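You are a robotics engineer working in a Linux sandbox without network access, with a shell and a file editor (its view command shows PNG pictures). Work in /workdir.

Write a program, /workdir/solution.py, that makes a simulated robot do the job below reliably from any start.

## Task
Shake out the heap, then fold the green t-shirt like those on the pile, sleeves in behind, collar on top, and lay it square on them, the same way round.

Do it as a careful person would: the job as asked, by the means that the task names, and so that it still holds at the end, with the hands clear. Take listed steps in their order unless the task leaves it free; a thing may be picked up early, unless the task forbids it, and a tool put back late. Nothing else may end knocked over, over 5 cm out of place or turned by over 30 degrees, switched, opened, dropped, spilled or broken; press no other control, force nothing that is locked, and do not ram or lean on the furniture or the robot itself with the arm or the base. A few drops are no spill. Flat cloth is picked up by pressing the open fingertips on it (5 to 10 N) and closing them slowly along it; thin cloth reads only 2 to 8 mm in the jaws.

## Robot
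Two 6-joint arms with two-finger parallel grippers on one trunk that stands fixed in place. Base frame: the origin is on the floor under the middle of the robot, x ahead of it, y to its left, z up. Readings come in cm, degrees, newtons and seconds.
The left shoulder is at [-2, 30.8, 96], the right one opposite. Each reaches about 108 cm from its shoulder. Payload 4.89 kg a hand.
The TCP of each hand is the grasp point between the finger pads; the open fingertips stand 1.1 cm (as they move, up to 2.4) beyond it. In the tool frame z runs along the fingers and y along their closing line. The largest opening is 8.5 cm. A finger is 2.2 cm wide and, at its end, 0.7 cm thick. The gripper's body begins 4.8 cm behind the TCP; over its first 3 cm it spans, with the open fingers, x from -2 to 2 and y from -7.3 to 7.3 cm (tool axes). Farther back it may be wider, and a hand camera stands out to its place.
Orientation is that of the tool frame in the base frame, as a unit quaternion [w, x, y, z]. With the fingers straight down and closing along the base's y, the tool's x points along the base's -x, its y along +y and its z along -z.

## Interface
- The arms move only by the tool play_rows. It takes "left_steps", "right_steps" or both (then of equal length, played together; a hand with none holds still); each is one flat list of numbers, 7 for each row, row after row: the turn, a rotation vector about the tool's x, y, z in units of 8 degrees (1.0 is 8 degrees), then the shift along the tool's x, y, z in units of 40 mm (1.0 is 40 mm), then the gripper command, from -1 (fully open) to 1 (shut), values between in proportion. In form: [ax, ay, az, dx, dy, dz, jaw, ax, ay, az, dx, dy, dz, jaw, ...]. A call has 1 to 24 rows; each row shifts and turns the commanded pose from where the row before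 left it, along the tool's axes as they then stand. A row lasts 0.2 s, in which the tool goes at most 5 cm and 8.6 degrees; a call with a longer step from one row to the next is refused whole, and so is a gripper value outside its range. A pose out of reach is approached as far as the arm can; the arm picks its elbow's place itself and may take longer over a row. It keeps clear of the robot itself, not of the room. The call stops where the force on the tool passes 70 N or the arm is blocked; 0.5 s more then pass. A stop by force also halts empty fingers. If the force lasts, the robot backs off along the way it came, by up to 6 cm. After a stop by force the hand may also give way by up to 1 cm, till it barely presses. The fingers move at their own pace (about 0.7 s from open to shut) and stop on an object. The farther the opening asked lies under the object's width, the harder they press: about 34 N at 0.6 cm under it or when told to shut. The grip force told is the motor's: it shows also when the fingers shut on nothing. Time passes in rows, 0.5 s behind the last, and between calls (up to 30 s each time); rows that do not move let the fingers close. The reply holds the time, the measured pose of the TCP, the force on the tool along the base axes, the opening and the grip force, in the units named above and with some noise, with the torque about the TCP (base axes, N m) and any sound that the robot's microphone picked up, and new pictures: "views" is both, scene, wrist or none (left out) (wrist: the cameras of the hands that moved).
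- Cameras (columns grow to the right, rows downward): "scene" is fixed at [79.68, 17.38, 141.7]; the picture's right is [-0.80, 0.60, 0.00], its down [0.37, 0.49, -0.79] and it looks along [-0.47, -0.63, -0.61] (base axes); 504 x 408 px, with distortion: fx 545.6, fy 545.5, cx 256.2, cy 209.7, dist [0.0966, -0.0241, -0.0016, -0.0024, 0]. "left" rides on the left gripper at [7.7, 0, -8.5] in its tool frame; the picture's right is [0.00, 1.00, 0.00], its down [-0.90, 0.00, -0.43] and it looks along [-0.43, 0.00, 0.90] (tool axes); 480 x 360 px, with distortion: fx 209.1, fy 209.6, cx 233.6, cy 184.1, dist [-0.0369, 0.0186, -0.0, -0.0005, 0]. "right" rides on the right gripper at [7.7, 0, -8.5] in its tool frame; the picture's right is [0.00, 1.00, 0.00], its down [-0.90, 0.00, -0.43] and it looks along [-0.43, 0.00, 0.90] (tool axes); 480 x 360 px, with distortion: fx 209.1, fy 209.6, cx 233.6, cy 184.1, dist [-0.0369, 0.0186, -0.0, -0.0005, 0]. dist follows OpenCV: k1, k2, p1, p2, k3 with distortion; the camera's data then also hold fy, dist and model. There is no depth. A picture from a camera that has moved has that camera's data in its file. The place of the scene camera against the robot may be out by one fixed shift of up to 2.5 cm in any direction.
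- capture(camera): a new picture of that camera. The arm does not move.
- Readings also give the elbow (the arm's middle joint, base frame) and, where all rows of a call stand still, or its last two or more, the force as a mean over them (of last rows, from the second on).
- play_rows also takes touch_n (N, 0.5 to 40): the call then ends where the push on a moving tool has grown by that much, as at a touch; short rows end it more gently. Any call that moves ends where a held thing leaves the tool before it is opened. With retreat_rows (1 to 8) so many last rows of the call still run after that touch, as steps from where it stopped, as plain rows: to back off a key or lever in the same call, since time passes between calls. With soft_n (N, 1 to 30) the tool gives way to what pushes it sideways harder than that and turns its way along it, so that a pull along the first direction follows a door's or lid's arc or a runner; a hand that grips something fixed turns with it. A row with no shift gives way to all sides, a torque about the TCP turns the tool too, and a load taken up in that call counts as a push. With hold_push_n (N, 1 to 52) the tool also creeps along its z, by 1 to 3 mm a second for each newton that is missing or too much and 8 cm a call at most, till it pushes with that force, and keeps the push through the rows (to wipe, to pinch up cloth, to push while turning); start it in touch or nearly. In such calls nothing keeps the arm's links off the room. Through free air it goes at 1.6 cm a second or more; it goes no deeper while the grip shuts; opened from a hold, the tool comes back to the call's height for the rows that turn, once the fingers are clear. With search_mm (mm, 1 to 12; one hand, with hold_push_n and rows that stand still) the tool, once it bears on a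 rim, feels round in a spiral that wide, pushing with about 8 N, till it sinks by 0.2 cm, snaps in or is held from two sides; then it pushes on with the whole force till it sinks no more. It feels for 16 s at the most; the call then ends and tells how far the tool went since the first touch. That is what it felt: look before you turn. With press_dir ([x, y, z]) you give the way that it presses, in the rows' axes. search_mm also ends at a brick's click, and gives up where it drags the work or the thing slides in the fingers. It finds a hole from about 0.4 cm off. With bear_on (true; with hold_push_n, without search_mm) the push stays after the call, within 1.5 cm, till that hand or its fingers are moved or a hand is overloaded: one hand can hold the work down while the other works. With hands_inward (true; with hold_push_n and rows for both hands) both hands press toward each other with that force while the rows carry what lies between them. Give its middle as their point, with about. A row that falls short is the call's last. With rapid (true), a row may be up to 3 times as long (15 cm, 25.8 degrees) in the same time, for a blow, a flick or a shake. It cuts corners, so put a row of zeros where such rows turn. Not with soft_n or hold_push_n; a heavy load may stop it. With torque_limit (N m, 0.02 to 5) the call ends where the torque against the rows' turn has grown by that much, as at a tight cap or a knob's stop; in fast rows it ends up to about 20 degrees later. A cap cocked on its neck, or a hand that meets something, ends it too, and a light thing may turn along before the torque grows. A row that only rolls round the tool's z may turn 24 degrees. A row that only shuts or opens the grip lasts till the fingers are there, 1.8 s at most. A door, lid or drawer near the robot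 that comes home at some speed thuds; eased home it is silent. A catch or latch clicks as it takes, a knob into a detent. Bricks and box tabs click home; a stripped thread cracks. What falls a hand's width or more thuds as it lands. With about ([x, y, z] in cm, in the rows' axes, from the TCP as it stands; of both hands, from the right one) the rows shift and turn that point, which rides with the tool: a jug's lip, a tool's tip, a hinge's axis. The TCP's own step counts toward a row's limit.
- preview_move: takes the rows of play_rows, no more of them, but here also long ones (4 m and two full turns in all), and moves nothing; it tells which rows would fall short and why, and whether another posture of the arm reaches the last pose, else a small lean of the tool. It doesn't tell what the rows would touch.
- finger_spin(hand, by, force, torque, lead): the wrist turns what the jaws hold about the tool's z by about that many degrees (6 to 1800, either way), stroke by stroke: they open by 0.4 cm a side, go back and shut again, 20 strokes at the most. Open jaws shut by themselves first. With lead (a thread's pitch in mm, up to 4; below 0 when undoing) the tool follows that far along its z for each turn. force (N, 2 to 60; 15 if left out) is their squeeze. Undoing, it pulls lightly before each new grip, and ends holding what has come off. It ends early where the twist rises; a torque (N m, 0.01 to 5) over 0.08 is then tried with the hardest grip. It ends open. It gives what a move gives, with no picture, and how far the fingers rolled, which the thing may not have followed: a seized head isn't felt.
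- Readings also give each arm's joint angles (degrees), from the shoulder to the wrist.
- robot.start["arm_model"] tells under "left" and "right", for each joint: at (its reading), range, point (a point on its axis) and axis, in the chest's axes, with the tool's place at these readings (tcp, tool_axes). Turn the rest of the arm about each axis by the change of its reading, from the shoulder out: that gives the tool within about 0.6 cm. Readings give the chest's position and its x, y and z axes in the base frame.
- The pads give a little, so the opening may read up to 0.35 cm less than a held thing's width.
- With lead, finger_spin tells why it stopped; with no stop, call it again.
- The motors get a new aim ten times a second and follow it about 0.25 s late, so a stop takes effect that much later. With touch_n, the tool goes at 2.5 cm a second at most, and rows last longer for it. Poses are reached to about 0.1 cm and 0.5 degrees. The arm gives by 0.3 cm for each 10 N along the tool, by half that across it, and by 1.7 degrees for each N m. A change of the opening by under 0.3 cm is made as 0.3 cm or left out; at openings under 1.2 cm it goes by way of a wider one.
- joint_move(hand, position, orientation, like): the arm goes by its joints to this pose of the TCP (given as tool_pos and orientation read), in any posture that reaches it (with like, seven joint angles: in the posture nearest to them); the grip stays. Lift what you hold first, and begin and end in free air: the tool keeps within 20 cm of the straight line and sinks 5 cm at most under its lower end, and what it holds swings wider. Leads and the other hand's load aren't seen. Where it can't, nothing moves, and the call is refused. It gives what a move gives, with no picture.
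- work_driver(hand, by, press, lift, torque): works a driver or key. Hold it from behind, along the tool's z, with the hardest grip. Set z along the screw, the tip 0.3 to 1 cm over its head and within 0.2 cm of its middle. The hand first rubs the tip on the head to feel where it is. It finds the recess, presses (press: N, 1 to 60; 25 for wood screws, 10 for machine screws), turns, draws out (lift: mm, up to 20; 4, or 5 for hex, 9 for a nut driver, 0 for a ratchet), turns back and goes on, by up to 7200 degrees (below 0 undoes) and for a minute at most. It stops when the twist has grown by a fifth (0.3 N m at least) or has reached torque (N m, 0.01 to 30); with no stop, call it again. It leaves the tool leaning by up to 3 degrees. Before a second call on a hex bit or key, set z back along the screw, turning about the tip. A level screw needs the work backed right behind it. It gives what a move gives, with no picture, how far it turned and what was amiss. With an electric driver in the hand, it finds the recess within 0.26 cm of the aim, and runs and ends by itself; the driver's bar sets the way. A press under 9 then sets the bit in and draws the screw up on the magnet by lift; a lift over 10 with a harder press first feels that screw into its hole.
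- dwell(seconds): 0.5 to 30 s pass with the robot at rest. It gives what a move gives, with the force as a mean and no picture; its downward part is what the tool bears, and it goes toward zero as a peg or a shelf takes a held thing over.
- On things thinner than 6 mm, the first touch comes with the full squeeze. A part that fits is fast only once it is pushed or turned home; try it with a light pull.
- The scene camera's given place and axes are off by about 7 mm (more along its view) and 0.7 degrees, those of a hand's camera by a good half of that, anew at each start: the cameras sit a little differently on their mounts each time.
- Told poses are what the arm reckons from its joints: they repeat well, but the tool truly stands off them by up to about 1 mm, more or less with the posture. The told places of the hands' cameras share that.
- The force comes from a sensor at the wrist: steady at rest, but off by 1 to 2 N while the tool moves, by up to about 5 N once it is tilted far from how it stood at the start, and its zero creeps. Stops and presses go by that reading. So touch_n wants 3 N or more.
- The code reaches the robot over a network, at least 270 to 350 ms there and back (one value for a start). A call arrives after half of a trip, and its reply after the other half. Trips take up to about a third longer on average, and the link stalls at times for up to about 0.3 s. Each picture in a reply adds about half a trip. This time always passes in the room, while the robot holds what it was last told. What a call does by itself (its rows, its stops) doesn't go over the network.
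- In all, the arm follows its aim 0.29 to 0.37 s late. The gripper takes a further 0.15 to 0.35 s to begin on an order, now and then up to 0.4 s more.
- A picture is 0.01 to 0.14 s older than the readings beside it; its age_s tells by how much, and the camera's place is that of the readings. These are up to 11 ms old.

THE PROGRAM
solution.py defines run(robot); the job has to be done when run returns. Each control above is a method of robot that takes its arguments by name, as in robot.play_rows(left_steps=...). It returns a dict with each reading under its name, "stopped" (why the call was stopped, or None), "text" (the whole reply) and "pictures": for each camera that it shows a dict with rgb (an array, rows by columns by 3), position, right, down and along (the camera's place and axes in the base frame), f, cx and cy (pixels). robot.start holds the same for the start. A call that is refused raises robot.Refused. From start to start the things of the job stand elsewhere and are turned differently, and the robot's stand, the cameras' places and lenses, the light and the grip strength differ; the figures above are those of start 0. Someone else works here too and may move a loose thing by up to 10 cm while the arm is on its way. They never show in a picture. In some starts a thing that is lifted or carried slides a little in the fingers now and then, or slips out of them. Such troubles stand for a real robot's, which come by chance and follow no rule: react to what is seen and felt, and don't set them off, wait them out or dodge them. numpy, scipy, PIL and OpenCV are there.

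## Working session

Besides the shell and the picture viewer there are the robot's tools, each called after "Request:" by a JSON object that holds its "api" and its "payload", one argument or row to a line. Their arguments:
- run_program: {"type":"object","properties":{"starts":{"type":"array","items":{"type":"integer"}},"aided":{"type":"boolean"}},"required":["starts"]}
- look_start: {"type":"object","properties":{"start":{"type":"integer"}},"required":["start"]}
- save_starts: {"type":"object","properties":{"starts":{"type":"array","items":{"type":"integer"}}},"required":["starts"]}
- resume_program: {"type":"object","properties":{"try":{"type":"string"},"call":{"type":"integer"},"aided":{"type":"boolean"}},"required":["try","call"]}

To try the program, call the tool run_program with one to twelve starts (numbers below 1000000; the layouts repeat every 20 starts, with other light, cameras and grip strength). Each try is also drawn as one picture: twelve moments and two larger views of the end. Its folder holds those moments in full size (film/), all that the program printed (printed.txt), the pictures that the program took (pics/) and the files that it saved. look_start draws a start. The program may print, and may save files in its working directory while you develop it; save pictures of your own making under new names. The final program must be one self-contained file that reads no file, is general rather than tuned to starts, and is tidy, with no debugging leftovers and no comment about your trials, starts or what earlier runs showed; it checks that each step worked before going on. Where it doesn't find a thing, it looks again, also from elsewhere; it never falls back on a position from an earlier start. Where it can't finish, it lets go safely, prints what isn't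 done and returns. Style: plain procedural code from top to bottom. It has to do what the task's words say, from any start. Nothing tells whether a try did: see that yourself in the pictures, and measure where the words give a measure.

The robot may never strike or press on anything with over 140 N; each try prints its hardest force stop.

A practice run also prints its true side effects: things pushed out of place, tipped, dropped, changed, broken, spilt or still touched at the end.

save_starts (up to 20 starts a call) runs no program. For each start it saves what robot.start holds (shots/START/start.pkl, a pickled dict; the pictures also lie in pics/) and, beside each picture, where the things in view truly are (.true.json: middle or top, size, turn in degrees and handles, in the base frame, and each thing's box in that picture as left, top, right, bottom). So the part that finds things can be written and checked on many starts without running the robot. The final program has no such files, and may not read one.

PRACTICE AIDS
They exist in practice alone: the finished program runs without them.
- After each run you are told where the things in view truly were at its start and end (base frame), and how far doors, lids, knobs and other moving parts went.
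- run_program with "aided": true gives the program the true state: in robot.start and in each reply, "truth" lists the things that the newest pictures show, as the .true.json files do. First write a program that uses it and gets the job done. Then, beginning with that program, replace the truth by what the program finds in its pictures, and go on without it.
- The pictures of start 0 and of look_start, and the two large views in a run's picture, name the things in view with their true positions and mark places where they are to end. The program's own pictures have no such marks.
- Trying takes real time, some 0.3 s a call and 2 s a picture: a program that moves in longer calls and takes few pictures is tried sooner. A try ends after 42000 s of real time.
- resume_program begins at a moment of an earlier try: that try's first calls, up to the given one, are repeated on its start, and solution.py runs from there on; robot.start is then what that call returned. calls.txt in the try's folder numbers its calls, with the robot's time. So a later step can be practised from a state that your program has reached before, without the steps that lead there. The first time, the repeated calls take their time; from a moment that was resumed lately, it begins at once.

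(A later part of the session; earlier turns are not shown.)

```bash
cd /workdir && cat src/e_fold.py src/dbg.py dev/e10.py
```

```text
# ---------------------------------------------------------------- the shirt

def hem_line():
    """Where the hem is to lie while the shirt is spread across the table, collar to the left."""
    return max(room['right_edge'] + 2, -31)


def work_pose():
    """Where the pile is to stand for the last fold: collar to the right, where both hands reach all of it."""
    y = max(hem_line() + 55, 37)
    x = ARM_BASE['right'][0] + np.sqrt(max(101 ** 2 - (y - 11 - ARM_BASE['right'][1]) ** 2, 0)) - 19
    return np.array([max(room['near_edge'] + 17, np.clip(x, 42, 52)), y, -90])


def make_room():
    """Turn the pile and slide it to the left until the spread shirt fits beside it."""
    if not slide_pile((work_pose()[0], hem_line() + 90, -90), (3, 2.5, 8)):
        raise Mishap('there is no room to spread the shirt')


def find_corner():
    """Where to take the shirt up: at a sleeve's tip if one lies spread, else at an outermost corner."""
    move(left=[park('left')])
    for xy in (room['shirt'], (58, hem_line() + 15), (58, hem_line() + 45)):
        hand = 'right' if xy[1] < 15 else 'left'
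        mask, seen = shirt_patch(look(64, **{hand: xy}))
        move(**{hand: [park(hand)]})
        if mask is not None:
            break
    else:
        raise Mishap('the shirt is not in sight')
    room['shirt'] = middle = MAP[mask].mean(axis=0)
    if mask.sum() * CELL ** 2 > 1300:
        neck, angle, side, share = fit_shoulders(mask, seen)
        if share > 0.85:
            return neck + frame(angle) @ (SLEEVE_TIP[1], side * SLEEVE_TIP[0])
    corner = outermost(mask, middle, 0.4 * toward(45))
    mask, _ = shirt_patch(look(40, left=corner))
    if mask is None:
        raise Mishap('the shirt is not in sight')
    return outermost(mask & (np.linalg.norm(MAP - corner, axis=-1) < 15), middle, 0.4 * toward(45))


def shake_out():
    """Lift the shirt by a corner, shake it, take its lowest corner as well and shake it spread out."""
    corner = find_corner()
    T = tshow('corner'); log('CORNER', corner, corner - np.array(T['own_corners'][2][:2]) if T else None)    #DBG
    pinch({'left': (corner, 0)})
    top = np.array([62, max(hem_line() + 26, 5)])
    left_yaw, right_yaw = bearing('left', top), bearing('right', top)

    def viewpoint(turn):
        return place('right', top - (0, 5) - 26 * toward(right_yaw + turn), 37, right_yaw + turn, 60)

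    move(left=[place('left', corner, 21, 0), place('left', (60, hem_line() + 26), 56, 0),
               place('left', top, 97, left_yaw, 80)], right=[pose('right'), pose('right'), viewpoint(-25)])
    show('high')    #DBG
    check_hold(['left'])
    shake(['left'], 14, 2)
    now['reading'] = now['robot'].dwell(seconds=1)
    pictures = [snap('right')]
    for turn in (30, 0):
        move(right=[viewpoint(turn)])
        pictures.append(snap('right'))
    tip = lowest_tip(pictures, pose('left')[0])
    T = tshow('hang'); log('TIP', tip, tip - np.array(T['own_corners'][0]) if T and tip is not None else None)    #DBG
    if T and (tip is None or np.linalg.norm(tip - np.array(T['own_corners'][0])) > 3.5): tip = min(map(np.array, T['own_corners']), key=lambda c: c[2]); log('  TRUTH USED')    #DBG
    if tip is None:
        raise Mishap('the hanging shirt shows no lowest corner')
    grasp = tool(right_yaw, 62)
    move(step=3, right=[eased('right', tip + 1.8 * UP + depth * grasp[:, 2], grasp) for depth in (-14, 0.5)])
    set_jaws({'right': SHUT})
    tighten(['right'])
    show('air grasp')    #DBG
    check_hold(HANDS)

    half = np.linalg.norm(pose('left')[0] - pose('right')[0]) / 2
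    start, end = (pose('left')[0] + pose('right')[0]) / 2, point((52, hem_line() + 22), room['table'] + 58)
    ways = {hand: [] for hand in HANDS}
    for share in (1 / 3, 2 / 3, 1):
        arm = np.array([0, *toward(90 * (1 - share))]) * (half - (1 if share == 1 else 3))
        for hand, yaw, lean in (('left', left_yaw * (1 - share), 80 - 40 * share),
                                ('right', right_yaw * (1 - share) + 90 * share, 70 - 30 * share)):
            position = start + (end - start) * share + SIDE[hand] * arm
            ways[hand].append(eased(hand, position, tool(yaw, lean, bearing(hand, position))))
    move(**ways)
    show('spread')    #DBG
    shake(HANDS, 10, 1)


def lay_diagonal():
    """Lay the spread shirt down away from the robot. Gives its neck and the way its collar points,
    or None if it does not lie face up with a shoulder free."""
    x = max(room['near_edge'] + 4, 37)
    track = [(0, 49), (16.5, 32), (33, 17), (44.7, 10)]
    move(step=3.5, **{hand: [place(hand, (x + out, pose(hand)[0][1]), height, yaw) for out, height in track]
                      for hand, yaw in (('left', 0), ('right', 90))})
    check_hold(HANDS)
    release(['left'], 3)
    room['shirt'] = np.array([x + 20, hem_line() + 30])
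    pictures = look(58, left=(x + 17, hem_line() + 34))
    mask, seen = shirt_patch(pictures)
    if mask is None:
        return None
    neck, angle, side, share = fit_shoulders(mask, seen)
    area = print_on(pictures, room['table'] + 0.7, mask)[0]
    T = tshow('diag'); log('DIAG', neck, angle, side, share, area, neck - np.array(T['neck'][:2]) if T else None)    #DBG
    if share < 0.75 or side < 0 or abs(wrap(angle - 137)) > 30 or area < 20:
        return None
    return neck, angle


def ends_of(middle, angle, half):
    """The places and yaws of both hands on a line that runs at an angle from the right hand to the left."""
    return {hand: (middle + SIDE[hand] * half * toward(angle), max(angle, 15) + 90 + 90 * SIDE[hand]) for hand in HANDS}


def held_line():
    left, right = pose('left')[0][:2], pose('right')[0][:2]
    return (left + right) / 2, angle_of(left - right), np.linalg.norm(left - right) / 2


def carry(stations, half, step, lean=0):
    """Carry the line between the hands through stations of (middle, angle, height), the wrists leaning apart."""
    ways = {hand: [] for hand in HANDS}
    for middle, angle, height in stations:
        for hand, (xy, yaw) in ends_of(np.asarray(middle, float), angle, half).items():
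            ways[hand].append(place(hand, xy, height, yaw, lean, -90 * SIDE[hand]))
    move(step=step, turn=7, **ways)
    check_hold(HANDS)


def pinch_line(left, right, opening):
    pinch(ends_of((left + right) / 2, wrap(angle_of(left - right), 90), np.linalg.norm(left - right) / 2), opening)


def lay_flat(neck, angle):
    """Take the end of the free shoulder as well as the hem, and lay the shirt open toward the robot."""
    shoulder, yaw = neck + frame(angle) @ (-7.2, 21.5), wrap(angle - 180)
    pinch({'left': (shoulder, yaw)})
    half = VAR['flat'] / 2
    x, y = max(room['near_edge'] + 3, min(37, room['walls'][0] - 62)), hem_line() + 1 + half
    hem = pose('right')[0][:2]
    move(left=[place('left', shoulder, 22, yaw), place('left', (shoulder + (70, y + half)) / 2, 48, (yaw - 90) / 2),
               place('left', (70, y + half - 2), 64, -90)],
         right=[place('right', hem, 28, 90), place('right', (hem + (70, y - half)) / 2, 50, 90),
                place('right', (70, y - half), 64, 90)])
    now['reading'] = now['robot'].dwell(seconds=0.5); show('side hold slack')    #DBG
    carry([((70, y), 90, 64)], half, 1)
    now['reading'] = now['robot'].dwell(seconds=0.5); show('side hold')    #DBG
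    shake(HANDS, 4, 2)
    out = min(60, room['walls'][0] - 9 - x)
    while not all(in_reach(hand, xy, 60, yaw) for hand, (xy, yaw) in ends_of(np.array([x + out, y]), 90, half).items()):
        out -= 1
        if out < 45:
            raise Mishap('the arms cannot spread the shirt here')
    track = [(out, 63), (out, 59), (out - 10, 52), (out / 2, out / 2 + 1), (8, 8.5), (0, 3.2)]
    carry([((x + dx, y), 90, height) for dx, height in track], half, 3.5)
    release(HANDS, 3)
    log('out', out)    #DBG
    return x, y + half - 25.6


def fold_across(x, y):
    """Pinch both sides of the open shirt half way up and lift them, so that the lower half hangs behind.
    Turn it collar to the right and lay it down folded."""
    pictures = look(66, left=(x + 24, y + 4))
    mask, seen = shirt_patch(pictures)
    if mask is None:
        raise Mishap('the shirt is not in sight')
    neck, angle, side, share = fit_shoulders(mask, seen)
    near, far = span(mask, 0, y)
    far_y = (neck + frame(angle) @ (-32.8, -23))[1]
    tshow('flat'); log('FLAT', x, y, 'fit', neck, angle, side, share, 'edges', near, far, far - near, 'far_y', far_y, 'ends', [sspan(mask, 1, x + d) for d in (6, 23, 38)])    #DBG
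    if share < 0.6 or side > 0 or abs(far_y - y) > 4:
        far_y = y
    if not 38 < far - near < 52:
        raise Mishap('the shirt does not lie open')
    far = span(mask, 0, far_y)[1]
    move(left=[place('left', (far - 5, y), 30, -90)])
    pinch_line(np.array([far - 2.5, far_y]), np.array([near + 2.5, y]), 4.5)
    start, first, half = held_line()
    fold, last = half_folded_place()
    top = fold + 36 * toward(last + 90)
    carry([(start + (1, -1), first + 4, 9), (start + (2, -2), first + 14, 24), (start + (2, -3), first + 30, 41)], half, 3, 25)
    now['reading'] = now['robot'].dwell(seconds=0.5); show('cross hang slack')    #DBG
    half = max(half, VAR['cross'] / 2)
    carry([(start + (2, -3), first + 30, 41)], half, 1, 25)
    now['reading'] = now['robot'].dwell(seconds=0.5); show('cross hang')    #DBG
    swing_round(top, last, 41, half)
    now['reading'] = now['robot'].dwell(seconds=1)
    snap('scene'); tshow('cross hang')    #DBG
    carry([(fold + ahead * toward(last + 90), last, height) for ahead, height in
           ((36, 36), (27, 27), (18, 18), (9, 9), (3, 4.5), (0, 3.2))], half, 2.5, 15)
    release(HANDS)


def half_folded_place():
    """Where the middle of the cross fold is to lie, and the angle of the hands' line as they lay it."""
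    return np.array([max(room['near_edge'] + 19, 55), max(hem_line() + 33, 15)]), 175


def swing_round(end, last, height, half):
    """Turn the hanging shirt to a new angle on its way to a place, passing where the arms have room."""
    start, first, _ = held_line()
    stations = []
    for share in np.arange(1, 7) / 6:
        stations.append((start + (end - start) * share, first + (last - first) * share, height))
    carry(stations, half, 3.5, 15)


def fold_from_shoulders(neck, angle):
    release(['right'], 3)
    v = VAR['shoulder']
    u = np.interp(v, OUTLINE[:5, 0], OUTLINE[:5, 1]) - 2.2
    move(right=[place('right', (55, hem_line() + 5), 25, 60)], left=[place('left', neck + frame(angle) @ (u, -v), 30, -90)])
    pinch_line(neck + frame(angle) @ (u, -v), neck + frame(angle) @ (u, v), 4.5)
    start, first, half = held_line()
    fold, last = half_folded_place()
    up = toward(last + 90)
    length = 32.8 + u
    hem = 65.5 + u
    carry([(start, first, 12), (start - 12 * toward(angle), first, 38), (start - 20 * toward(angle), first, 69)], half, 3.5)
    half += 0.3
    shake(HANDS, 5, 2)
    swing_round(fold + (hem - length) * up, last, 68, half)
    now['reading'] = now['robot'].dwell(seconds=1)
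    snap('scene'); tshow('shoulder hang')    #DBG
    carry([(fold + ahead * up, last, height) for ahead, height in
           ((hem - length - 2, hem + 1), (hem - length - 9, hem - 4), (-5, length + 3), (3, length + 2), (length - 7, 8), (length, 3.2))], half, 2.5, 15)
    release(HANDS)


def find_fold_line():
    """On the half-folded shirt, the shoulder and the place on the cross fold where the near side is to fold."""
    fold, last = half_folded_place()
    angle = last + 90
    move(right=[park('right')])
    pictures = look(56, left=fold + 18 * toward(angle))
    mask, _ = shirt_patch(pictures, 1)
    if mask is None:
        raise Mishap('the shirt is not in sight')
    neck, share = fit_neck(mask, fold + 32.8 * toward(angle), angle)
    local = (MAP[mask] - fold) @ frame(angle)
    band = local[np.abs(local[:, 0] - 4.5) < 1.5, 1]
    centre = fold + frame(angle) @ (4.5, (band.min() + band.max()) / 2)
    area, logo = print_on(pictures, room['table'] + 1.2, mask)
    T = tshow('half'); log('HALF neck', neck, share, neck - np.array(T['neck'][:2]) if T else None, 'width', np.ptp(band), 'angle', angle_of(neck - centre), 'by print', angle_of(neck - logo), np.linalg.norm(neck - logo), area)    #DBG
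    angle = angle_of(neck - centre)
    local = (MAP[mask] - neck) @ frame(angle)
    side = room['size'][1] / 2 + 0.4
    end = local[np.abs(local[:, 1] + side) < 1.2, 0].min()
    room['clear'] = MAP[mask][:, 1].max() + 0.5
    log('   length', end, 'clear', room['clear'])    #DBG
    return neck + frame(angle) @ (-4.2, -side), neck + frame(angle) @ (end + 2.2, -side)


def bring_pile():
    """Slide the pile up to the half-folded shirt."""
    goal = work_pose()
    goal[1] = room['clear'] + room['size'][0] / 2 + 3.5
    if not slide_pile(goal, (3, 2, 8)):
        raise Mishap('the pile could not be brought within reach')


def fold_sides(shoulder, fold):
    """Lift the half-folded shirt by one side's fold line, so that this side hangs behind, and lay it
    on the pile in a Z, so that the other side ends up behind too."""
    move(left=[place('left', fold, 30, -90)])
    pinch_line(fold, shoulder, 5.5)
    start, first, half = held_line()
    pile = room['pile']
    up, across = toward(pile['angle']), toward(pile['angle'] + 90)
    edge = pile['middle'] + up * (room['size'][0] / 2 - 5.8 - half) - across * (room['size'][1] / 2 - 1)
    last, base = pile['angle'] + 180, room['pile_top'] - room['table']
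    away = toward(first - 90)
    carry([(start + 5 * away, first, 13), (start + 14 * away, first, 36), (start + 20 * away, first, base + 56)], half, 3.5, 15)
    half += 0.4
    carry([(edge + 6 * across, last, base + 56)], half, 3.5, 15)
    now['reading'] = now['robot'].dwell(seconds=1)
    show('over'); snap('scene'); tshow('over')    #DBG
    turn_at, shift = VAR['z']
    track = [(5 + shift, 53), (13 + shift, 48), (32 + shift, turn_at), (24 + shift, turn_at - 1), (7, 9), (0, 4.3)]
    carry([(edge + out * across, last, base + height) for out, height in track], half, 2.5, 15)
    show('laid')    #DBG
    release(HANDS)


def inspect():
    pile = room['pile']
    room['clear'] = room['right_edge']
    move(right=[park('right')])
    pictures = look(56, left=pile['middle'])
    green = green_maps(pictures, room['pile_top'] + 1.5)[0] > 0.5
    mask = patches(green & within(pile, 15))[0]
    top = box_of(mask, pile['angle'])
    area, middle = print_on(pictures, room['pile_top'] + 2.5, mask)
    tshow('stacked'); log('STACK', top, 'rel', (top['middle'] - pile['middle']) @ frame(pile['angle']), 'print', (middle - pile['middle']) @ frame(pile['angle']), area)    #DBG
    look(28, left=pile['middle'] + (0, 30))    #DBG
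    move(left=[place('left', pile['middle'] + (0, 30), 35, 0)])    #DBG


# debugging
np.set_printoptions(precision=2, suppress=True)
def log(*a):
    with open('log.txt','a') as f: print(*[round(float(x),2) if isinstance(x,(float,np.floating)) else ({k:(round(float(v),2) if isinstance(v,(float,np.floating)) else v) for k,v in x.items()} if isinstance(x,dict) else x) for x in a],file=f)
def show(tag=''):
    r=now['reading']
    log(tag,'t',r['t'],*[f"| {h[0]} {r[h+'_tool_pos']} F{r[h+'_wrist_force']} gap {r[h+'_finger_gap']} g {r[h+'_grasp_force']}" for h in HANDS])
_snap=snap
def snap(hand):
    r=now['robot'].capture(camera=hand); now['truth']=r.get('truth') or []
    return r['pictures'][hand]
def truth():
    for t in now.get('truth',[]):
        if 'neck' in t: return t
def tshow(tag=''):
    t=truth()
    if t: log('   T',tag,'own',t['own_corners'],'neck',t['neck'],'open',t['lies_open'],'top',t['top_z'],'corners',t.get('corners'))
    return t
def pile_truth():
    P=[t for t in now.get('truth',[]) if t['name'].startswith('folded')]
    if P:
        t=max(P,key=lambda t:t['centre'][2]); return t['centre'],t['yaw']+90
def sspan(*a):
    try: return tuple(np.round(span(*a),1).tolist())
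    except Mishap: return None
VAR={}
def run(robot):
    now.update(robot=robot,reading=robot.start,left=OPEN,right=OPEN)
    try:
        survey()
        key={3:(49.7,80),1:(63.9,58.4),0:(50.5,28.8),6:(58.7,66.9),9:(47.1,56),12:(59.1,38.8),11:(45.7,70.2),14:(46.9,49.2),13:(67.8,44.6),8:(55.5,65.9),19:(44.2,64.1),16:(65.3,61.5)}
        i=int(np.argmin([np.linalg.norm(room['home'][:2]-v) for v in key.values()]))
        VAR.update(way='ii' if i%2 else 'i',flat=(57.5,59)[i//2%2],cross=(41,42.5)[i//6],shoulder=(17,20)[i//2%2],z=[(30,0),(30,1.5),(31,-1),(29,0)][i//3])
        log('VAR',list(key)[i],VAR)
        move(right=[park('right')])
        make_room()
        shake_out()
        found=lay_diagonal()
        if found is None: raise Mishap('diag')
        if VAR['way']=='ii': fold_across(*lay_flat(*found))
        else: fold_from_shoulders(*found)
        line=find_fold_line()
        bring_pile()
        fold_sides(*line)
        inspect()
        log('home',slide_pile(room['home'],(2.2,2.2,7)))
        move(left=[park('left')])
    except Mishap as e:
        show('MISHAP '+str(e)); snap('scene'); tshow()
```

```bash
cd /workdir && cat dev/zoom.py dev/stage.py dev/mont.py dev/v2.py dev/m10.py dev/mock.py; ls runs | tail -14; ls runs/015_start12
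```

```text
import sys,glob,os; sys.path.insert(0,'/workdir/dev')
from geo import *
exec(open('/workdir/src/a_head.py').read()+open('/workdir/src/b_vision.py').read())
# usage: zoom.py cols half z files... : rectified view around the green patch nearest the picture's middle, 5 cm ticks
cols,half=int(sys.argv[1]),float(sys.argv[2]); ims=[]
for a in sys.argv[3:]:
    f,z=(a.split(':')+['75.5'])[:2]; z=float(z); p=loadpic(f)
    o=np.array(p['position']); c=(o+np.array(p['along'])*(z-o[2])/p['along'][2])[:2]
    P=patches(green_maps([p],z)[0]>.5)
    if P: c=min((MAP[m].mean(0) for m in P),key=lambda q:np.linalg.norm(q-c))
    s=230/half; im=ortho(p,z,x0=c[0]-half,x1=c[0]+half,y0=c[1]-half,y1=c[1]+half,s=s)[...,::-1].copy()[:456,:456]
    for i in np.arange(-40,41,5):
        for j in np.arange(-40,41,5): cv2.circle(im,(int((half+i)*s),int((half+j)*s)),1,(0,0,255),-1)
    cv2.putText(im,f.split('/')[1][:3]+' s'+f.split('start')[1].split('/')[0]+' '+os.path.basename(f)[:3],(3,14),0,.5,(0,255,255),1); ims.append(im)
while len(ims)%cols: ims.append(ims[0]*0)
cv2.imwrite('/workdir/view/a.jpg',np.vstack([np.hstack(ims[i:i+cols]) for i in range(0,len(ims),cols)]),[1,90])
import sys,glob,os,json,numpy as np
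# prints the left-camera downward looks of a run with their positions
for d in sys.argv[1:]:
    out=[]
    for f in sorted(glob.glob(d+'/pics/*.json')):
        if 'true' in f: continue
        p=json.load(open(f)); b=os.path.basename(f)[:-5]
        out.append(b[:5] if 'scene' in b or 'right' in b else f"{b[:3]}({p['position'][0]:.0f},{p['position'][1]:.0f},{p['position'][2]-74:.0f})")
    print(d,' '.join(out[7:]))
import sys,cv2,numpy as np,glob,os
# usage: mont.py out cols scale files...
out,cols,sc=sys.argv[1],int(sys.argv[2]),float(sys.argv[3]); fs=sys.argv[4:]
ims=[]
for f in fs:
    im=cv2.imread(f); im=cv2.resize(im,None,fx=sc,fy=sc,interpolation=cv2.INTER_AREA if sc<1 else cv2.INTER_CUBIC)
    lab=f.split('/')[1][:3]+f.split('/')[1].split('start')[-1].join([':',' ']) if f.startswith('runs') else ''
    cv2.putText(im,lab+os.path.basename(f)[:-4],(3,13),0,.45,(0,255,255),1); ims.append(im)
H=max(i.shape[0] for i in ims);W=max(i.shape[1] for i in ims)
rows=-(-len(ims)//cols); M=np.zeros((rows*H,cols*W,3),np.uint8)
for k,i in enumerate(ims): M[k//cols*H:k//cols*H+i.shape[0],k%cols*W:k%cols*W+i.shape[1]]=i
cv2.imwrite(out,M)
import sys,glob,os,re; sys.path.insert(0,'/workdir/dev')
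from geo import *
exec(open('/workdir/src/a_head.py').read()+open('/workdir/src/b_vision.py').read())
np.set_printoptions(precision=2,suppress=True)
def T(run,k,tag):
    for l in open(f'/workdir/runs/{run}_start{k}/log.txt'):
        if l.startswith('   T '+tag+' '):
            m=re.search(r'own (\[\[.*?\]\]) neck (\[.*?\])',l); return np.array(eval(m[1])),np.array(eval(m[2]))
def pic(run,k,n,cam='left'): return loadpic(f'/workdir/runs/{run}_start{k}/pics/{n:03d}_{cam}.png')
def nearest(p,z):
    o=np.array(p['position']); c=(o+np.array(p['along'])*(z-o[2])/p['along'][2])[:2]
    g=green_maps([p],z)[0]; P=patches(g>.5); return min(P,key=lambda m:np.linalg.norm(MAP[m].mean(0)-c)),~np.isnan(g)
import sys,pickle,numpy as np,json,os,importlib.util,traceback,cv2,time
from scipy.spatial.transform import Rotation as Rot
sys.path.insert(0,'/workdir/dev')
from kin import stretch,BASE
L={}; exec(open('/workdir/dev/lib.py').read()+open('/workdir/dev/lib2.py').read()+open('/workdir/dev/lib3.py').read(),L)
LAYS={0:(50.5,28.8,12,-50,23,56.3,-37.7),1:(63.9,58.4,15,-20,33.5,77.7,-8.1),2:(62.9,55.9,-13,-20.5,37.5,74.8,-9.2),3:(49.7,80,13,1,23.5,56.8,19.2),4:(56.2,52.7,-4,-25,33,71,-4),5:(49.9,24.9,-7,-50.5,23,55.5,-36.8),6:(58.7,66.9,-10,-15,28,61,3),7:(51.3,64.1,-1,-15.5,23,61.6,6.7),8:(55.5,65.9,-6,-9.5,33,71.4,9.3),9:(47.1,56,11,-25.5,18,51.3,-4.8),10:(54.4,64.9,-18,-10,25,63,11),11:(45.7,70.2,-8,-5,18.5,60.8,13.3),12:(59.1,38.8,17,-35,27.5,62.9,-19.6),13:(67.8,44.6,14,-35.5,38.5,78.5,-20.5),14:(46.9,49.2,-1,-25,18,59.5,-4.2),15:(57.9,67.2,20,-15.5,28.5,63.3,7.2),16:(65.3,61.5,-19,-15.5,38.5,71,-1),17:(60.3,98.1,-10,20,35,76.6,36.8),18:(50.4,46.6,10,-29.5,23,64.5,-12.3),19:(44.2,64.1,5,-14.5,18.5,58.2,-.6)}
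def fr(a): a=np.radians(a); return np.array([[np.cos(a),-np.sin(a)],[np.sin(a),np.cos(a)]])
HALF=[(0,0),(4,.5),(7.6,2.2),(9,.8),(21,-4.5),(37,-15.3),(29.7,-28),(24.7,-26),(24,-65.5)]
def sym(h): h=np.array(h,float)[:,::-1]; return np.vstack([h,h[::-1]*(1,-1)])
SHIRT=sym(HALF); FOLD=lambda L,W=28:sym([(0,0),(7.6,2.2),(9,.8),(W/2,-1.5),(W/2,2.2-L)])
PRINT=[np.array([(-15,-7),(-15,7),(-21,7),(-19,-7)],float),np.array([(-23,-9),(-23,9),(-25,9),(-25,-9)],float)]
class Refused(Exception): pass
class Mock:
    Refused=Refused
    def __init__(s,k,m):
        s.start=pickle.load(open(f'/workdir/shots/{k}/start.pkl','rb')); s.r=dict(s.start); s.t=0; s.n=0; s.k=k; s.m=m; s.P={}; s.J={h:-1 for h in BASE}
        for h in BASE:
            w,x,y,z=s.r[h+'_orientation']; s.P[h]=[np.array(s.r[h+'_tool_pos']),Rot.from_quat([x,y,z,w]).as_matrix()]
        s.j6={h:0 for h in BASE}; v=LAYS[k]; s.pile=[np.array(v[:2]),v[2]]; s.yr,s.xn=v[3:5]; s.onpile=False
        s.shirt=(np.array([(12*np.cos(a)*(1+.2*(i==1)),12*np.sin(a)*(1+.2*(i==1))) for i,a in enumerate(np.arange(8)*np.pi/4)]),np.array(v[5:7]),0,False)
        p=s.start['pictures']['left']; u,v=np.meshgrid(np.arange(480),np.arange(360)); s.ray=np.dstack([(u-p['cx'])/p['f'],(v-p['cy'])/p['fy'],1+0*u])
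    def stack(s): return [f.name for f in traceback.extract_stack()]
    def reply(s,stopped=None):
        r=dict(s.r); s.n+=1; s.t+=.9; r['t']=round(s.t,1); r['stopped']=stopped
        for h in BASE:
            r[h+'_tool_pos']=np.round(s.P[h][0],2).tolist(); x,y,z,w=Rot.from_matrix(s.P[h][1]).as_quat(); r[h+'_orientation']=[w,x,y,z]
            r[h+'_finger_gap']=max(.3,(1-s.J[h])*4.25); r[h+'_grasp_force']=30 if s.J[h]==1 else 0
        return r
    def play_rows(s,left_steps=None,right_steps=None,rapid=False,**kw):
        warn={}; st={h:np.reshape(v,(-1,7)) for h,v in (('left',left_steps),('right',right_steps)) if v is not None}
        n={len(v) for v in st.values()}; assert len(n)==1; n=n.pop(); assert 1<=n<=24; names=s.stack(); stop=None; was=dict(s.J)
        for i in range(n):
            for h,rows in st.items():
                row=rows[i]; m=3 if rapid else 1
                assert np.linalg.norm(row[3:6])*4<=5*m and np.linalg.norm(row[:3])*8<=8.6*m and abs(row[6])<=1,row
                p,R=s.P[h]; p=p+R@row[3:6]*4; R=R@Rot.from_rotvec(row[:3]*8,degrees=True).as_matrix(); s.P[h]=[p,R]; s.J[h]=row[6]
                if 'touch_n' in kw:
                    lo=75.1+(1-row[6])*2.1*abs(R[2,1])
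                    if p[2]<lo: p[2]=lo; stop='touch'
                d,sn=stretch(h,p,R); W=p-24.2*R[:,2]-BASE[h]; r=np.hypot(*W[:2])
                if d>81.3: warn[h+' far']=max(warn.get(h+' far',(0,)),(round(d,1),np.round(p).tolist()))
                if d<18 or r<17: warn[h+' near']=(round(d,1),round(r),np.round(p))
                if sn<.35: warn[h+' sing']=(round(sn,2),np.round(p))
                th=np.arctan2(W[1],W[0])-(-1 if h=='left' else 1)*np.arcsin(min(1,13.3/r)); nn=np.array([-np.sin(th),np.cos(th),0]); u=np.cross(R[:,2],nn)
                j=np.degrees(np.arctan2(-u@R[:,1],-u@R[:,0]))
                if abs(j)>170 or abs(j-s.j6[h])>180: warn[h+' j6']=(round(j),np.round(p))
                s.j6[h]=j
            for h in st:
                K=L['links'](h,*s.P[h])[0]; w=(np.array([s.xn+80,s.yr+153])-(K[...,:2].max(1)+L['RAD'][:,None])).min(1)
                if w.min()<2: warn['wall']=min(warn.get('wall',(99,)),(round(w.min(),1),h,L['NAMES'][w.argmin()]))
            G=L['gaps'](L['links']('left',*s.P['left'])[0],L['links']('right',*s.P['right'])[0]); c=G.min()
            if c<4:
                a,b=np.unravel_index(G.argmin(),G.shape); warn['clear']=min(warn.get('clear',(99,)),(round(c,1),L['NAMES'][a],L['NAMES'][b]))
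            if stop: break
        s.t+=.2*n
        if warn: print('  start',s.k,[(f.name,f.lineno) for f in traceback.extract_stack() if 'solution' in f.filename and f.name not in ('play','move','run','carry','pinch_line')][-2:],str(warn).replace("np.float64","").replace("array",""))
        if 'release' in names and any(was[h]==1 and s.J[h]<1 for h in st):
            l,r=s.P['left'][0][:2],s.P['right'][0][:2]
            if 'fold_from_shoulders' in names and s.P['left'][0][2]>100: pass
            elif 'lay_diagonal' in names: s.shirt=(np.vstack([SHIRT[:8],[(-65.5,24)],SHIRT[12:]]),l+(-31.5,-14),137,True)
            elif 'lay_flat' in names: s.shirt=(np.vstack([SHIRT[:5],[(-26,23),(-65.5,23)],SHIRT[9:]]),l+(22,7.2),90,True)
            elif 'fold_across' in names or 'fold_from_shoulders' in names:
                a=np.degrees(np.arctan2(*(l-r)[::-1]))+90; s.shirt=(sym(HALF[:8]+[(24,-33)]),(l+r)/2+fr(a)@(32.8 if 'fold_across' in names else 5,0),a,True)
            elif 'fold_sides' in names:
                a=np.degrees(np.arctan2(*(l-r)[::-1]))-180; s.shirt=(FOLD(35.5),r+fr(a)@(4.2,13),a,True); s.onpile=True
        return s.reply(stop)
    def dwell(s,seconds): s.t+=seconds; return s.reply()
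    def capture(s,camera):
        s.t+=.6
        if camera=='scene': return {'pictures':s.start['pictures']}
        p,R=s.P[camera]; pic=dict(s.start['pictures']['left']); pic['dist']=[0]*5
        A=np.array([[0,1,0],[-.9026,0,-.4305],[-.4305,0,.9026]])@R.T; o=p+R@(7.7,0,-8.5); pic.update(position=o,right=A[0],down=A[1],along=A[2])
        d=s.ray@A; im=np.full((360,480,3),(80,72,68),np.uint8)
        def poly(P,z,col):
            c=(np.c_[P,np.full(len(P),z)]-o)@A.T
            if (c[:,2]>1).all(): cv2.fillPoly(im,[np.round((c[:,:2]/c[:,2:]*(pic['f'],pic['fy'])+(pic['cx'],pic['cy']))*16).astype(np.int32)],col,cv2.LINE_AA,4)
        q=o+d*((74-o[2])/np.minimum(d[...,2:],-1e-3)); im[(q[...,0]>s.xn)&(q[...,0]<s.xn+80)&(q[...,1]>s.yr)&(q[...,1]<s.yr+153)]=(170,174,172)
        c,a=s.pile; poly(np.array([(1,1),(1,-1),(-1,-1),(-1,1)])*(19,15.5)@fr(a).T+c,74.9,(160,110,60))
        for P,c,a,pr,z in ((FOLD(35,27.7),c+fr(a)@(15.3,0),a,True,78),(*s.shirt,80.5 if s.onpile else 75)):
            poly(P@fr(a).T+c,z,(75,150,122))
            for Q in PRINT*pr: poly(Q@fr(a).T+c,z+.2,(230,230,225))
        pic['rgb']=im; return {'pictures':{camera:pic}}
def load():
    sp=importlib.util.spec_from_file_location('sol','/workdir/solution.py'); m=importlib.util.module_from_spec(sp); sp.loader.exec_module(m); return m
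def go(k):
    m=load(); r=Mock(k,m); ns=m.next_stop; rng=np.random.default_rng(k)
    def next_stop(here,goal):
        stop=ns(here,goal)
        if stop is None: return None
        d=stop-here+rng.normal(size=3)*(.6,.6,1.5); c=r.pile[0]+d[:2]
        if r.onpile: r.shirt=(r.shirt[0],c+fr(d[2])@(r.shirt[1]-r.pile[0]),r.shirt[2]+d[2],True)
        r.pile=[c,r.pile[1]+d[2]]; return stop
    m.next_stop=next_stop; m.lowest_tip=lambda pics,hold:hold+(-.5,-9,-76.5)
    m.run(r); print(k,'t',round(r.t),r.n,[l.strip()[:90] for l in open('log.txt') if 'MISHAP' in l or l.startswith('home')],sum('PUSH' in l for l in open('log.txt')))
if __name__=='__main__':
    D='/tmp/m'+sys.argv[1]; os.makedirs(D,exist_ok=True); os.chdir(D)
    for k in map(int,sys.argv[1:]): open('log.txt','w'); go(k)
import sys,pickle,numpy as np,json,os,importlib.util
from scipy.spatial.transform import Rotation as Rot
sys.path.insert(0,'/workdir/dev')
from kin import stretch,BASE
class Refused(Exception): pass
class Mock:
    Refused=Refused
    def __init__(s,k,truthf=None):
        s.start=pickle.load(open(f'/workdir/shots/{k}/start.pkl','rb')); s.r=dict(s.start); s.t=0; s.n=0; s.truthf=truthf; s.k=k
        s.P={}
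        for h in BASE:
            w,x,y,z=s.r[h+'_orientation']; s.P[h]=[np.array(s.r[h+'_tool_pos']),Rot.from_quat([x,y,z,w]).as_matrix()]
        if truthf: s.start['truth']=truthf(s)
        s.j6={h:0 for h in BASE}
    def reply(s):
        r=dict(s.r); s.n+=1; s.t+=.9; r['t']=round(s.t,1)
        for h in BASE:
            r[h+'_tool_pos']=np.round(s.P[h][0],2).tolist(); x,y,z,w=Rot.from_matrix(s.P[h][1]).as_quat(); r[h+'_orientation']=[w,x,y,z]
        if s.truthf: r['truth']=s.truthf(s)
        return r
    def play_rows(s,left_steps=None,right_steps=None,rapid=False,**kw):
        warn={}
        st={h:np.reshape(v,(-1,7)) for h,v in (('left',left_steps),('right',right_steps)) if v is not None}
        n={len(v) for v in st.values()}; assert len(n)==1; n=n.pop(); assert 1<=n<=24
        for i in range(n):
            for h,rows in st.items():
                row=rows[i]; m=3 if rapid else 1
                assert np.linalg.norm(row[3:6])*4<=5*m and np.linalg.norm(row[:3])*8<=8.6*m and abs(row[6])<=1,row
                p,R=s.P[h]; p=p+R@row[3:6]*4; R=R@Rot.from_rotvec(row[:3]*8,degrees=True).as_matrix(); s.P[h]=[p,R]
                d,sn=stretch(h,p,R); W=p-24.2*R[:,2]-BASE[h]; r=np.hypot(*W[:2])
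                if d>81.3: warn[h+' far']=(round(d,1),np.round(p))
                if d<24 or r<17: warn[h+' near']=(round(d,1),round(r),np.round(p))
                if sn<.35: warn[h+' sing']=(round(sn,2),np.round(p))
                th=np.arctan2(W[1],W[0])-(-1 if h=='left' else 1)*np.arcsin(min(1,13.3/r)); nn=np.array([-np.sin(th),np.cos(th),0]); u=np.cross(R[:,2],nn)
                j=np.degrees(np.arctan2(-u@R[:,1],-u@R[:,0])); 
                if abs(j)>170 or abs(j-s.j6[h])>180: warn[h+' j6']=(round(j),np.round(p))
                s.j6[h]=j
            dd=np.linalg.norm(s.P['left'][0]-s.P['right'][0])
            if dd<18: warn['close']=round(dd)
        s.t+=.2*n
        if warn: print('  start',s.k,'c',s.n+1,'line',[f.lineno for f in __import__('traceback').extract_stack() if f.name=='run'],str(warn).replace("np.float64","").replace("array",""))
        return s.reply()
    def dwell(s,seconds): s.t+=seconds; return s.reply()
    def capture(s,camera): return {'pictures':s.start['pictures'],**({'truth':s.truthf(s)} if s.truthf else {})}
def load():
    sp=importlib.util.spec_from_file_location('sol','/workdir/solution.py'); m=importlib.util.module_from_spec(sp); sp.loader.exec_module(m); return m
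014_start8
014_start9
015_start0
015_start1
015_start11
015_start12
015_start13
015_start14
015_start16
015_start19
015_start3
015_start6
015_start8
015_start9
calls.txt
film
film.png
log.txt
pics
printed.txt
solution.py
```

```bash
cd /workdir && cat runs/015_start12/log.txt | cut -c1-330; cat runs/015_start12/printed.txt | head -30
```

```text
table t 19.7 | l [60.11, 10.74, 75.09] F[0.0, -0.3, 1.1] gap 8.53 g 0.0 | r [50.11, -23.08, 131.3] F[0.1, -0.1, 0.1] gap 8.53 g 0.0
  pile {'middle': array([57.75, 38.68]), 'angle': 17.79, 'size': array([34.72, 27.8 ]), 'fullness': 0.98} ([59.1, 38.8, 77.8], 17.0)
SURVEY {'table': 73.97, 'walls': array([108.4 , 117.99]), 'pile': {'middle': array([57.75, 38.68]), 'angle': np.float64(17.789649205088157), 'size': array([34.72, 27.8 ]), 'fullness': np.float64(0.9844164368345533)}, 'shirt': array([ 62.4 , -19.26]), 'pile_top': 79.2, 'right_edge': -35.01, 'near_edge': 28.4, 'clear': -1.26, 'siz
VAR 12 {'way': 'ii', 'flat': 57.5, 'cross': 41, 'shoulder': 17, 'z': (30, 1.5)}
PUSH from [57.75 38.68 17.79] to (np.float64(52.0), 59, -90) via [ 57.  23. -10.]
pushed t 36.2 | l [72.45, 36.83, 75.69] F[-0.1, 5.9, 2.1] gap 8.53 g 0.9 | r [47.91, -45.0, 115.98] F[-0.1, 0.0, -0.1] gap 8.53 g 0.1
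  pile {'middle': array([56.93, 22.23]), 'angle': -8.93, 'size': array([34.65, 27.76]), 'fullness': 0.98} ([58.4, 22.1, 77.8], -9.0)
PUSH from [56.93 22.23 -8.93] to (np.float64(52.0), 59, -90) via [ 66.  41. -50.]
pushed t 53.8 | l [45.29, 40.51, 75.7] F[-5.0, -5.0, 1.6] gap 8.53 g 0.0 | r [47.91, -45.02, 115.97] F[0.0, -0.4, 0.0] gap 8.53 g 0.0
  pile {'middle': array([65.53, 42.39]), 'angle': -43.53, 'size': array([34.71, 27.85]), 'fullness': 0.98} ([66.8, 41.7, 77.8], -44.0)
PUSH from [ 65.53  42.39 -43.53] to (np.float64(52.0), 59, -90) via [ 51.  60. -87.]
pushed t 72.8 | l [42.58, 39.91, 75.74] F[1.2, -5.0, 0.0] gap 8.53 g 0.0 | r [47.92, -45.01, 115.97] F[-0.2, -0.2, 0.0] gap 8.53 g 0.1
  pile {'middle': array([50.15, 62.08]), 'angle': -85.56, 'size': array([34.82, 27.81]), 'fullness': 0.98} ([51.0, 61.2, 77.8], -86.0)
PUSH from [ 50.15  62.08 -85.56] to (np.float64(52.0), 59, -90) via [ 51.  59. -90.]
pushed t 88.2 | l [58.02, 78.86, 75.74] F[-1.9, 5.8, 1.4] gap 8.53 g 0.0 | r [47.92, -45.0, 115.96] F[-0.2, -0.3, 0.2] gap 8.53 g 0.0
  pile {'middle': array([50.59, 59.91]), 'angle': -88.33, 'size': array([34.78, 27.66]), 'fullness': 0.99} ([51.4, 59.1, 77.8], -89.0)
   T corner own [[76.1, -20.2, 74.3], [61.3, -22.0, 74.2], [73.0, -9.4, 74.1], [71.2, -26.6, 74.1]] neck [50.0, -16.6, 74.8] open 0.13 top 86.2 corners [[50.8, -14.6, 74.5], [54.6, -26.8, 79.4], [74.7, -27.1, 75.6], [69.8, -7.0, 74.2]]
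CORNER [69.89 -9.36] [-3.11  0.04]
slack t 120.8 | l [69.93, -9.5, 76.68] F[0.0, -0.9, 5.2] gap 0.68 g 6.7 | r [48.0, -45.07, 115.96] F[0.3, -0.3, -0.3] gap 8.53 g 0.0
slack t 129.0 | l [69.94, -9.5, 76.75] F[-0.9, -0.1, 1.0] gap 0.61 g 9.8 | r [48.0, -45.07, 115.96] F[0.3, -0.4, -0.1] gap 8.53 g 0.0
pinched t 133.1 | l [69.93, -9.51, 76.71] F[-1.0, -0.2, 1.9] gap 0.5 g 24.8 | r [48.0, -45.07, 115.96] F[0.3, -0.2, -0.1] gap 8.53 g 0.0
high t 140.3 | l [61.63, 4.93, 170.62] F[-0.8, -0.4, 0.4] gap 0.47 g 25.2 | r [36.75, -6.78, 110.98] F[-0.9, -0.6, 1.6] gap 8.53 g 0.0
   T hang own [[62.5, -3.7, 97.7], [61.1, 7.5, 119.9], [63.8, 3.8, 173.3], [64.8, 12.4, 104.2]] neck [62.4, -2.0, 136.4] open 0.07 top 174.3 corners [[51.6, 10.3, 114.2], [59.8, -4.1, 143.6], [68.6, 2.8, 120.9], [63.4, 14.7, 102.7]]
TIP [63.84 -1.03 98.47] [1.34 2.67 0.77]
slack t 161.1 | l [61.66, 4.88, 170.6] F[-0.8, -0.8, 0.1] gap 0.47 g 25.1 | r [64.13, -0.73, 99.98] F[-1.3, -0.7, 0.3] gap 0.4 g 6.9
air grasp t 164.6 | l [61.66, 4.88, 170.6] F[-0.9, -0.3, -0.2] gap 0.47 g 24.5 | r [64.13, -0.73, 99.99] F[-1.2, -0.5, 0.5] gap 0.32 g 18.3
spread t 168.6 | l [52.04, 25.41, 131.87] F[-0.5, -1.3, 0.9] gap 0.47 g 24.6 | r [52.02, -43.46, 131.92] F[0.1, 0.8, 0.6] gap 0.32 g 18.2
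   T diag own [[81.6, -46.9, 83.0], [56.5, -14.0, 74.2], [85.7, 25.3, 75.2], [40.6, -21.6, 74.1]] neck [53.2, 13.1, 74.2] open 0.59 top 86.5 corners [[40.6, -24.1, 74.2], [81.6, -46.9, 83.0], [87.3, 25.2, 74.2], [56.0, 20.1, 74.2]]
DIAG [52.78 13.3 ] 138.48 1 1.0 48.35 [-0.42  0.2 ]
slack t 196.0 | l [43.96, -7.65, 76.63] F[0.7, -0.1, 6.8] gap 0.36 g 6.5 | r [81.56, -43.55, 83.88] F[-0.4, -0.1, -0.6] gap 0.32 g 17.6
pinched t 199.8 | l [43.97, -7.67, 76.64] F[0.5, -0.4, 2.2] gap 0.32 g 20.3 | r [81.56, -43.55, 83.88] F[-0.6, 0.0, -0.5] gap 0.32 g 17.7
side hold slack t 206.4 | l [70.13, 25.77, 137.4] F[-1.0, -0.4, -0.4] gap 0.32 g 20.6 | r [70.28, -30.02, 137.97] F[0.1, -0.4, -0.7] gap 0.32 g 17.6
side hold t 209.3 | l [70.07, 27.47, 137.99] F[-0.7, -1.7, 0.0] gap 0.32 g 20.6 | r [69.92, -30.05, 138.03] F[0.1, 0.3, -0.6] gap 0.32 g 17.8
out 60
   T flat own [[36.0, -33.0, 74.2], [70.6, -28.0, 74.2], [93.8, 18.3, 74.8], [46.7, 20.0, 74.1]] neck [58.6, 32.5, 74.2] open 0.88 top 77.4 corners [[35.2, -32.4, 75.0], [72.9, -33.2, 75.3], [94.7, 17.7, 74.8], [36.3, 28.5, 75.2]]
FLAT 37 1.9 fit [56.88 32.64] 90.64 -1 0.96 edges 34.5 80.5 46.0 far_y 0.09 ends [(-31.2, 31.8), (-32.8, 32.8), (-30.2, 29.2)]
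pinched t 241.6 | l [78.02, -0.02, 76.65] F[-2.5, 1.5, 7.9] gap 0.36 g 25.1 | r [36.97, 1.91, 76.81] F[1.0, -0.2, 7.3] gap 0.43 g 24.9
cross hang slack t 247.3 | l [77.91, 7.36, 114.62] F[-0.8, 0.3, -0.3] gap 0.32 g 24.8 | r [41.36, -11.37, 114.75] F[-0.3, -0.4, -2.1] gap 0.4 g 24.9
cross hang t 249.8 | l [77.72, 7.39, 115.02] F[-1.0, 1.1, -0.3] gap 0.32 g 25.1 | r [41.28, -11.45, 114.97] F[-0.3, -0.5, -2.5] gap 0.4 g 24.8
   T cross hang own [[74.1, -14.9, 80.3], [30.7, -17.4, 81.5], [25.5, -18.4, 91.2], [76.0, -22.9, 91.9]] neck [52.1, -20.8, 81.6] open 0.1 top 114.1 corners [[26.0, -16.3, 91.6], [25.4, -24.5, 90.8], [76.5, -26.3, 91.8], [74.1, -14.9, 80.3]]
   T half own [[77.3, -15.0, 74.2], [31.6, -12.7, 74.2], [27.0, -0.9, 64.8], [80.0, -5.7, 74.4]] neck [54.0, -15.2, 74.7] open 0.48 top 78.6 corners [[31.6, 16.9, 75.3], [30.5, -13.3, 74.6], [77.3, -15.0, 74.2], [77.0, 15.3, 75.4]]
HALF neck [ 52.64 -15.43] 0.85 [-1.36 -0.23] width 50.45 angle -90.24 by print -92.49 21.99 47.15
   length -34.12 clear 19.25
PUSH from [ 50.59  59.91 -88.33] to [ 52.    40.11 -90.  ] via [ 52.    40.11 -90.  ]
pushed t 291.8 | l [51.38, 59.99, 75.73] F[-1.4, 6.1, 0.1] gap 8.53 g 0.4 | r [48.09, -44.91, 116.27] F[-0.1, -0.6, 0.0] gap 2.45 g 0.1
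  pile {'middle': array([52.28, 41.1 ]), 'angle': -88.59, 'size': array([34.76, 27.74]), 'fullness': 0.98} ([53.1, 40.2, 77.8], -89.0)
pinched t 310.3 | l [38.53, 16.57, 76.87] F[0.0, -0.9, 8.3] gap 0.65 g 17.5 | r [38.38, -11.13, 76.85] F[0.1, 0.1, 5.8] gap 0.68 g 19.7
over t 320.7 | l [45.04, 57.45, 135.42] F[-0.6, -0.6, 0.3] gap 0.65 g 16.6 | r [45.78, 28.93, 135.27] F[-0.3, -0.7, -1.9] gap 0.65 g 19.4
   T over own [[48.3, 26.4, 95.6], [46.0, 31.1, 128.5], [42.2, 39.0, 117.3], [47.9, 37.1, 85.6]] neck [49.7, 26.2, 121.3] open 0.07 top 136.3 corners [[41.4, 56.3, 131.2], [45.3, 27.5, 132.7], [50.6, 23.7, 113.9], [50.1, 55.5, 100.1]]
laid t 330.5 | l [38.89, 57.28, 83.47] F[0.5, 0.2, 0.7] gap 0.65 g 16.9 | r [39.82, 28.91, 83.56] F[0.2, -0.4, -0.8] gap 0.65 g 19.0
   T stacked own [[61.3, 25.8, 79.0], [44.5, 29.7, 79.3], [53.4, 39.4, 79.7], [51.0, 36.7, 78.9]] neck [52.7, 25.2, 79.3] open 0.31 top 83.0 corners [[37.6, 58.1, 81.6], [37.6, 26.8, 78.7], [68.9, 25.7, 78.0], [67.4, 57.2, 79.8]]
STACK {'middle': array([51.95, 41.67]), 'angle': -88.31, 'size': array([34.19, 31.97]), 'fullness': 0.98} rel [-0.59 -0.32] print [-5.57  0.94] 46.19
PUSH from [ 52.28  41.1  -88.59] to [57.75 38.68 17.79] via [ 54.  68. -30.]
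pushed t 363.5 | l [76.03, 66.3, 76.0] F[3.4, -6.4, 3.7] gap 8.53 g 0.6 | r [48.07, -44.98, 116.04] F[0.0, -0.1, -0.1] gap 2.56 g 0.1
  pile {'middle': array([51.58, 67.66]), 'angle': -26.26, 'size': array([35.94, 33.87]), 'fullness': 0.98} ([53.8, 67.3, 77.8], -27.0)
PUSH from [ 51.58  67.66 -26.26] to [57.75 38.68 17.79] via [57.75 38.68 17.79]
pushed t 381.9 | l [40.29, 50.36, 75.9] F[-2.5, 8.0, 4.1] gap 8.6 g 1.2 | r [48.05, -44.96, 116.06] F[0.2, -0.2, 0.1] gap 2.56 g 0.0
  pile {'middle': array([57.25, 38.86]), 'angle': 17.01, 'size': array([35.95, 33.81]), 'fullness': 0.98} ([59.2, 39.5, 77.8], 16.0)
home True
```

View /workdir/runs/015_start12/film.png

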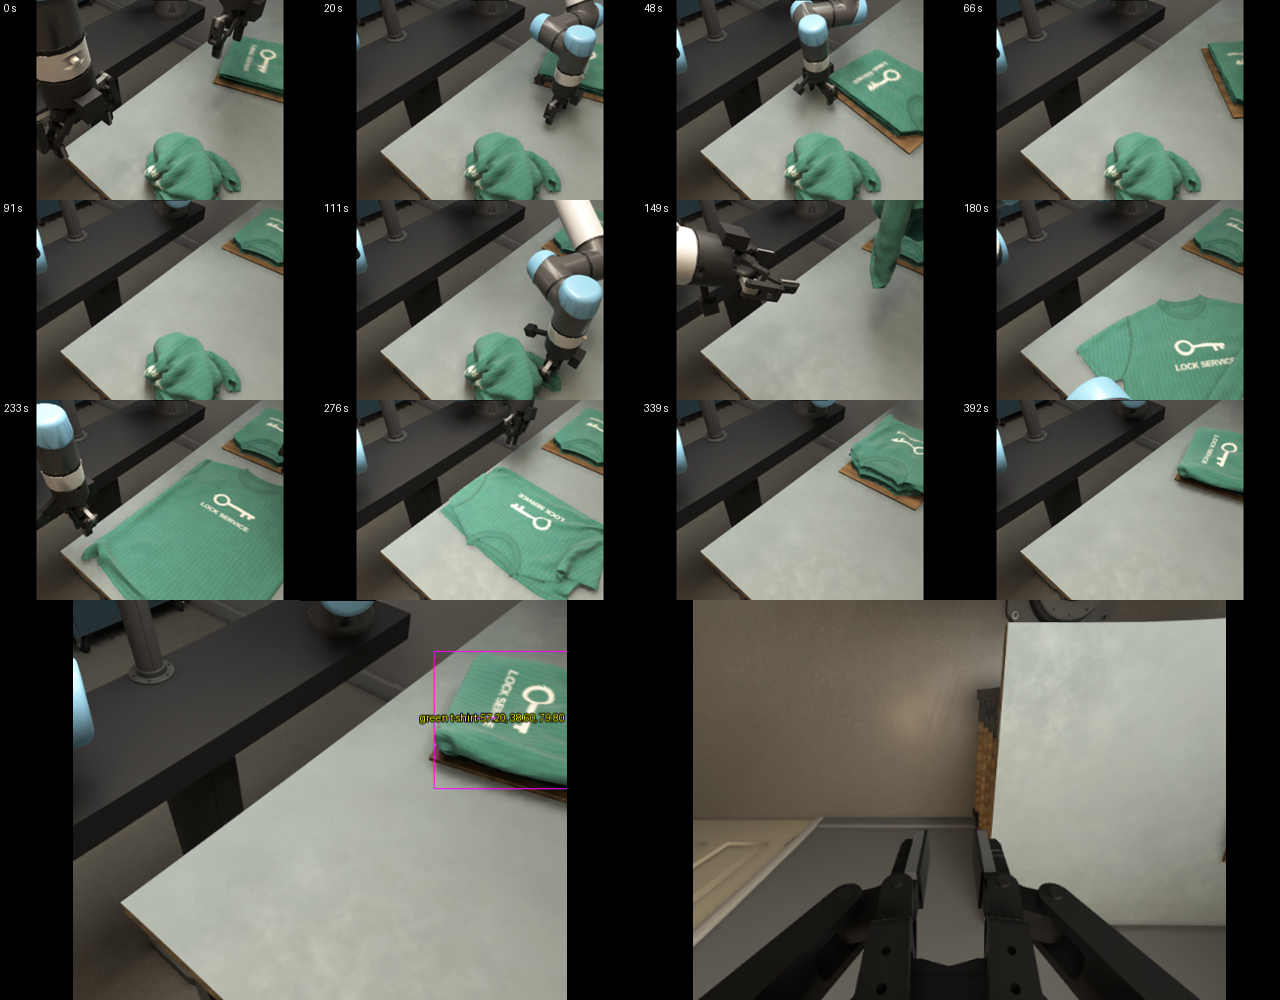

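```bash
cd /workdir && python3 dev/zoom.py 3 36 runs/015_start12/pics/111_left.png runs/015_start12/pics/131_left.png runs/015_start12/pics/154_left.png:80 runs/015_start6/pics/098_left.png runs/015_start6/pics/121_left.png runs/015_start6/pics/145_left.png:80 && cp view/a.jpg view/b.jpg; cat dev/geo.py; nproc; free -g
```

```text
import numpy as np, cv2, pickle, json
def K_of(p): return np.array([[p['f'],0,p['cx']],[0,p.get('fy',p['f']),p['cy']],[0,0,1.]])
def Rc(p): return np.array([p['right'],p['down'],p['along']],float)
def project(p,P):
    P=np.asarray(P,float).reshape(-1,3)
    c=(P-np.array(p['position']))@Rc(p).T
    z=np.maximum(c[:,2],1e-3)
    x=c[:,0]/z;y=c[:,1]/z
    k1,k2,p1,p2,k3=p['dist']; r2=np.minimum(x*x+y*y,4)
    g=1+k1*r2+k2*r2*r2+k3*r2**3
    xd=x*g+2*p1*x*y+p2*(r2+2*x*x); yd=y*g+p1*(r2+2*y*y)+2*p2*x*y
    uv=np.stack([xd*p['f']+p['cx'],yd*p.get('fy',p['f'])+p['cy']],1)
    uv[(c[:,2]<=1)|(x*x+y*y>3.9)]=-1000
    return uv
def rays(p,uv):
    n=cv2.undistortPoints(np.asarray(uv,float).reshape(-1,1,2),K_of(p),np.array(p['dist'],float)).reshape(-1,2)
    return np.c_[n,np.ones(len(n))]@Rc(p)
def on_plane(p,uv,z):
    d=rays(p,uv); o=np.array(p['position']); return o+d*((z-o[2])/d[:,2])[:,None]
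def ortho(p,z,x0=10,x1=120,y0=-70,y1=130,s=4):
    xs=np.arange(x1,x0,-1/s); ys=np.arange(y1,y0,-1/s)
    X,Y=np.meshgrid(xs,ys,indexing='ij')
    uv=project(p,np.stack([X.ravel(),Y.ravel(),np.full(X.size,z)],1)).astype(np.float32).reshape(*X.shape,2)
    return cv2.remap(p['rgb'],uv[...,0],uv[...,1],cv2.INTER_LINEAR)
def loadpic(path):
    p=json.load(open(path.replace('.png','.json'))); p['rgb']=cv2.imread(path)[...,::-1].copy(); return p
2
               total        used        free      shared  buff/cache   available
Mem:               3           0           3           0           0           3
Swap:              0           0           0
```

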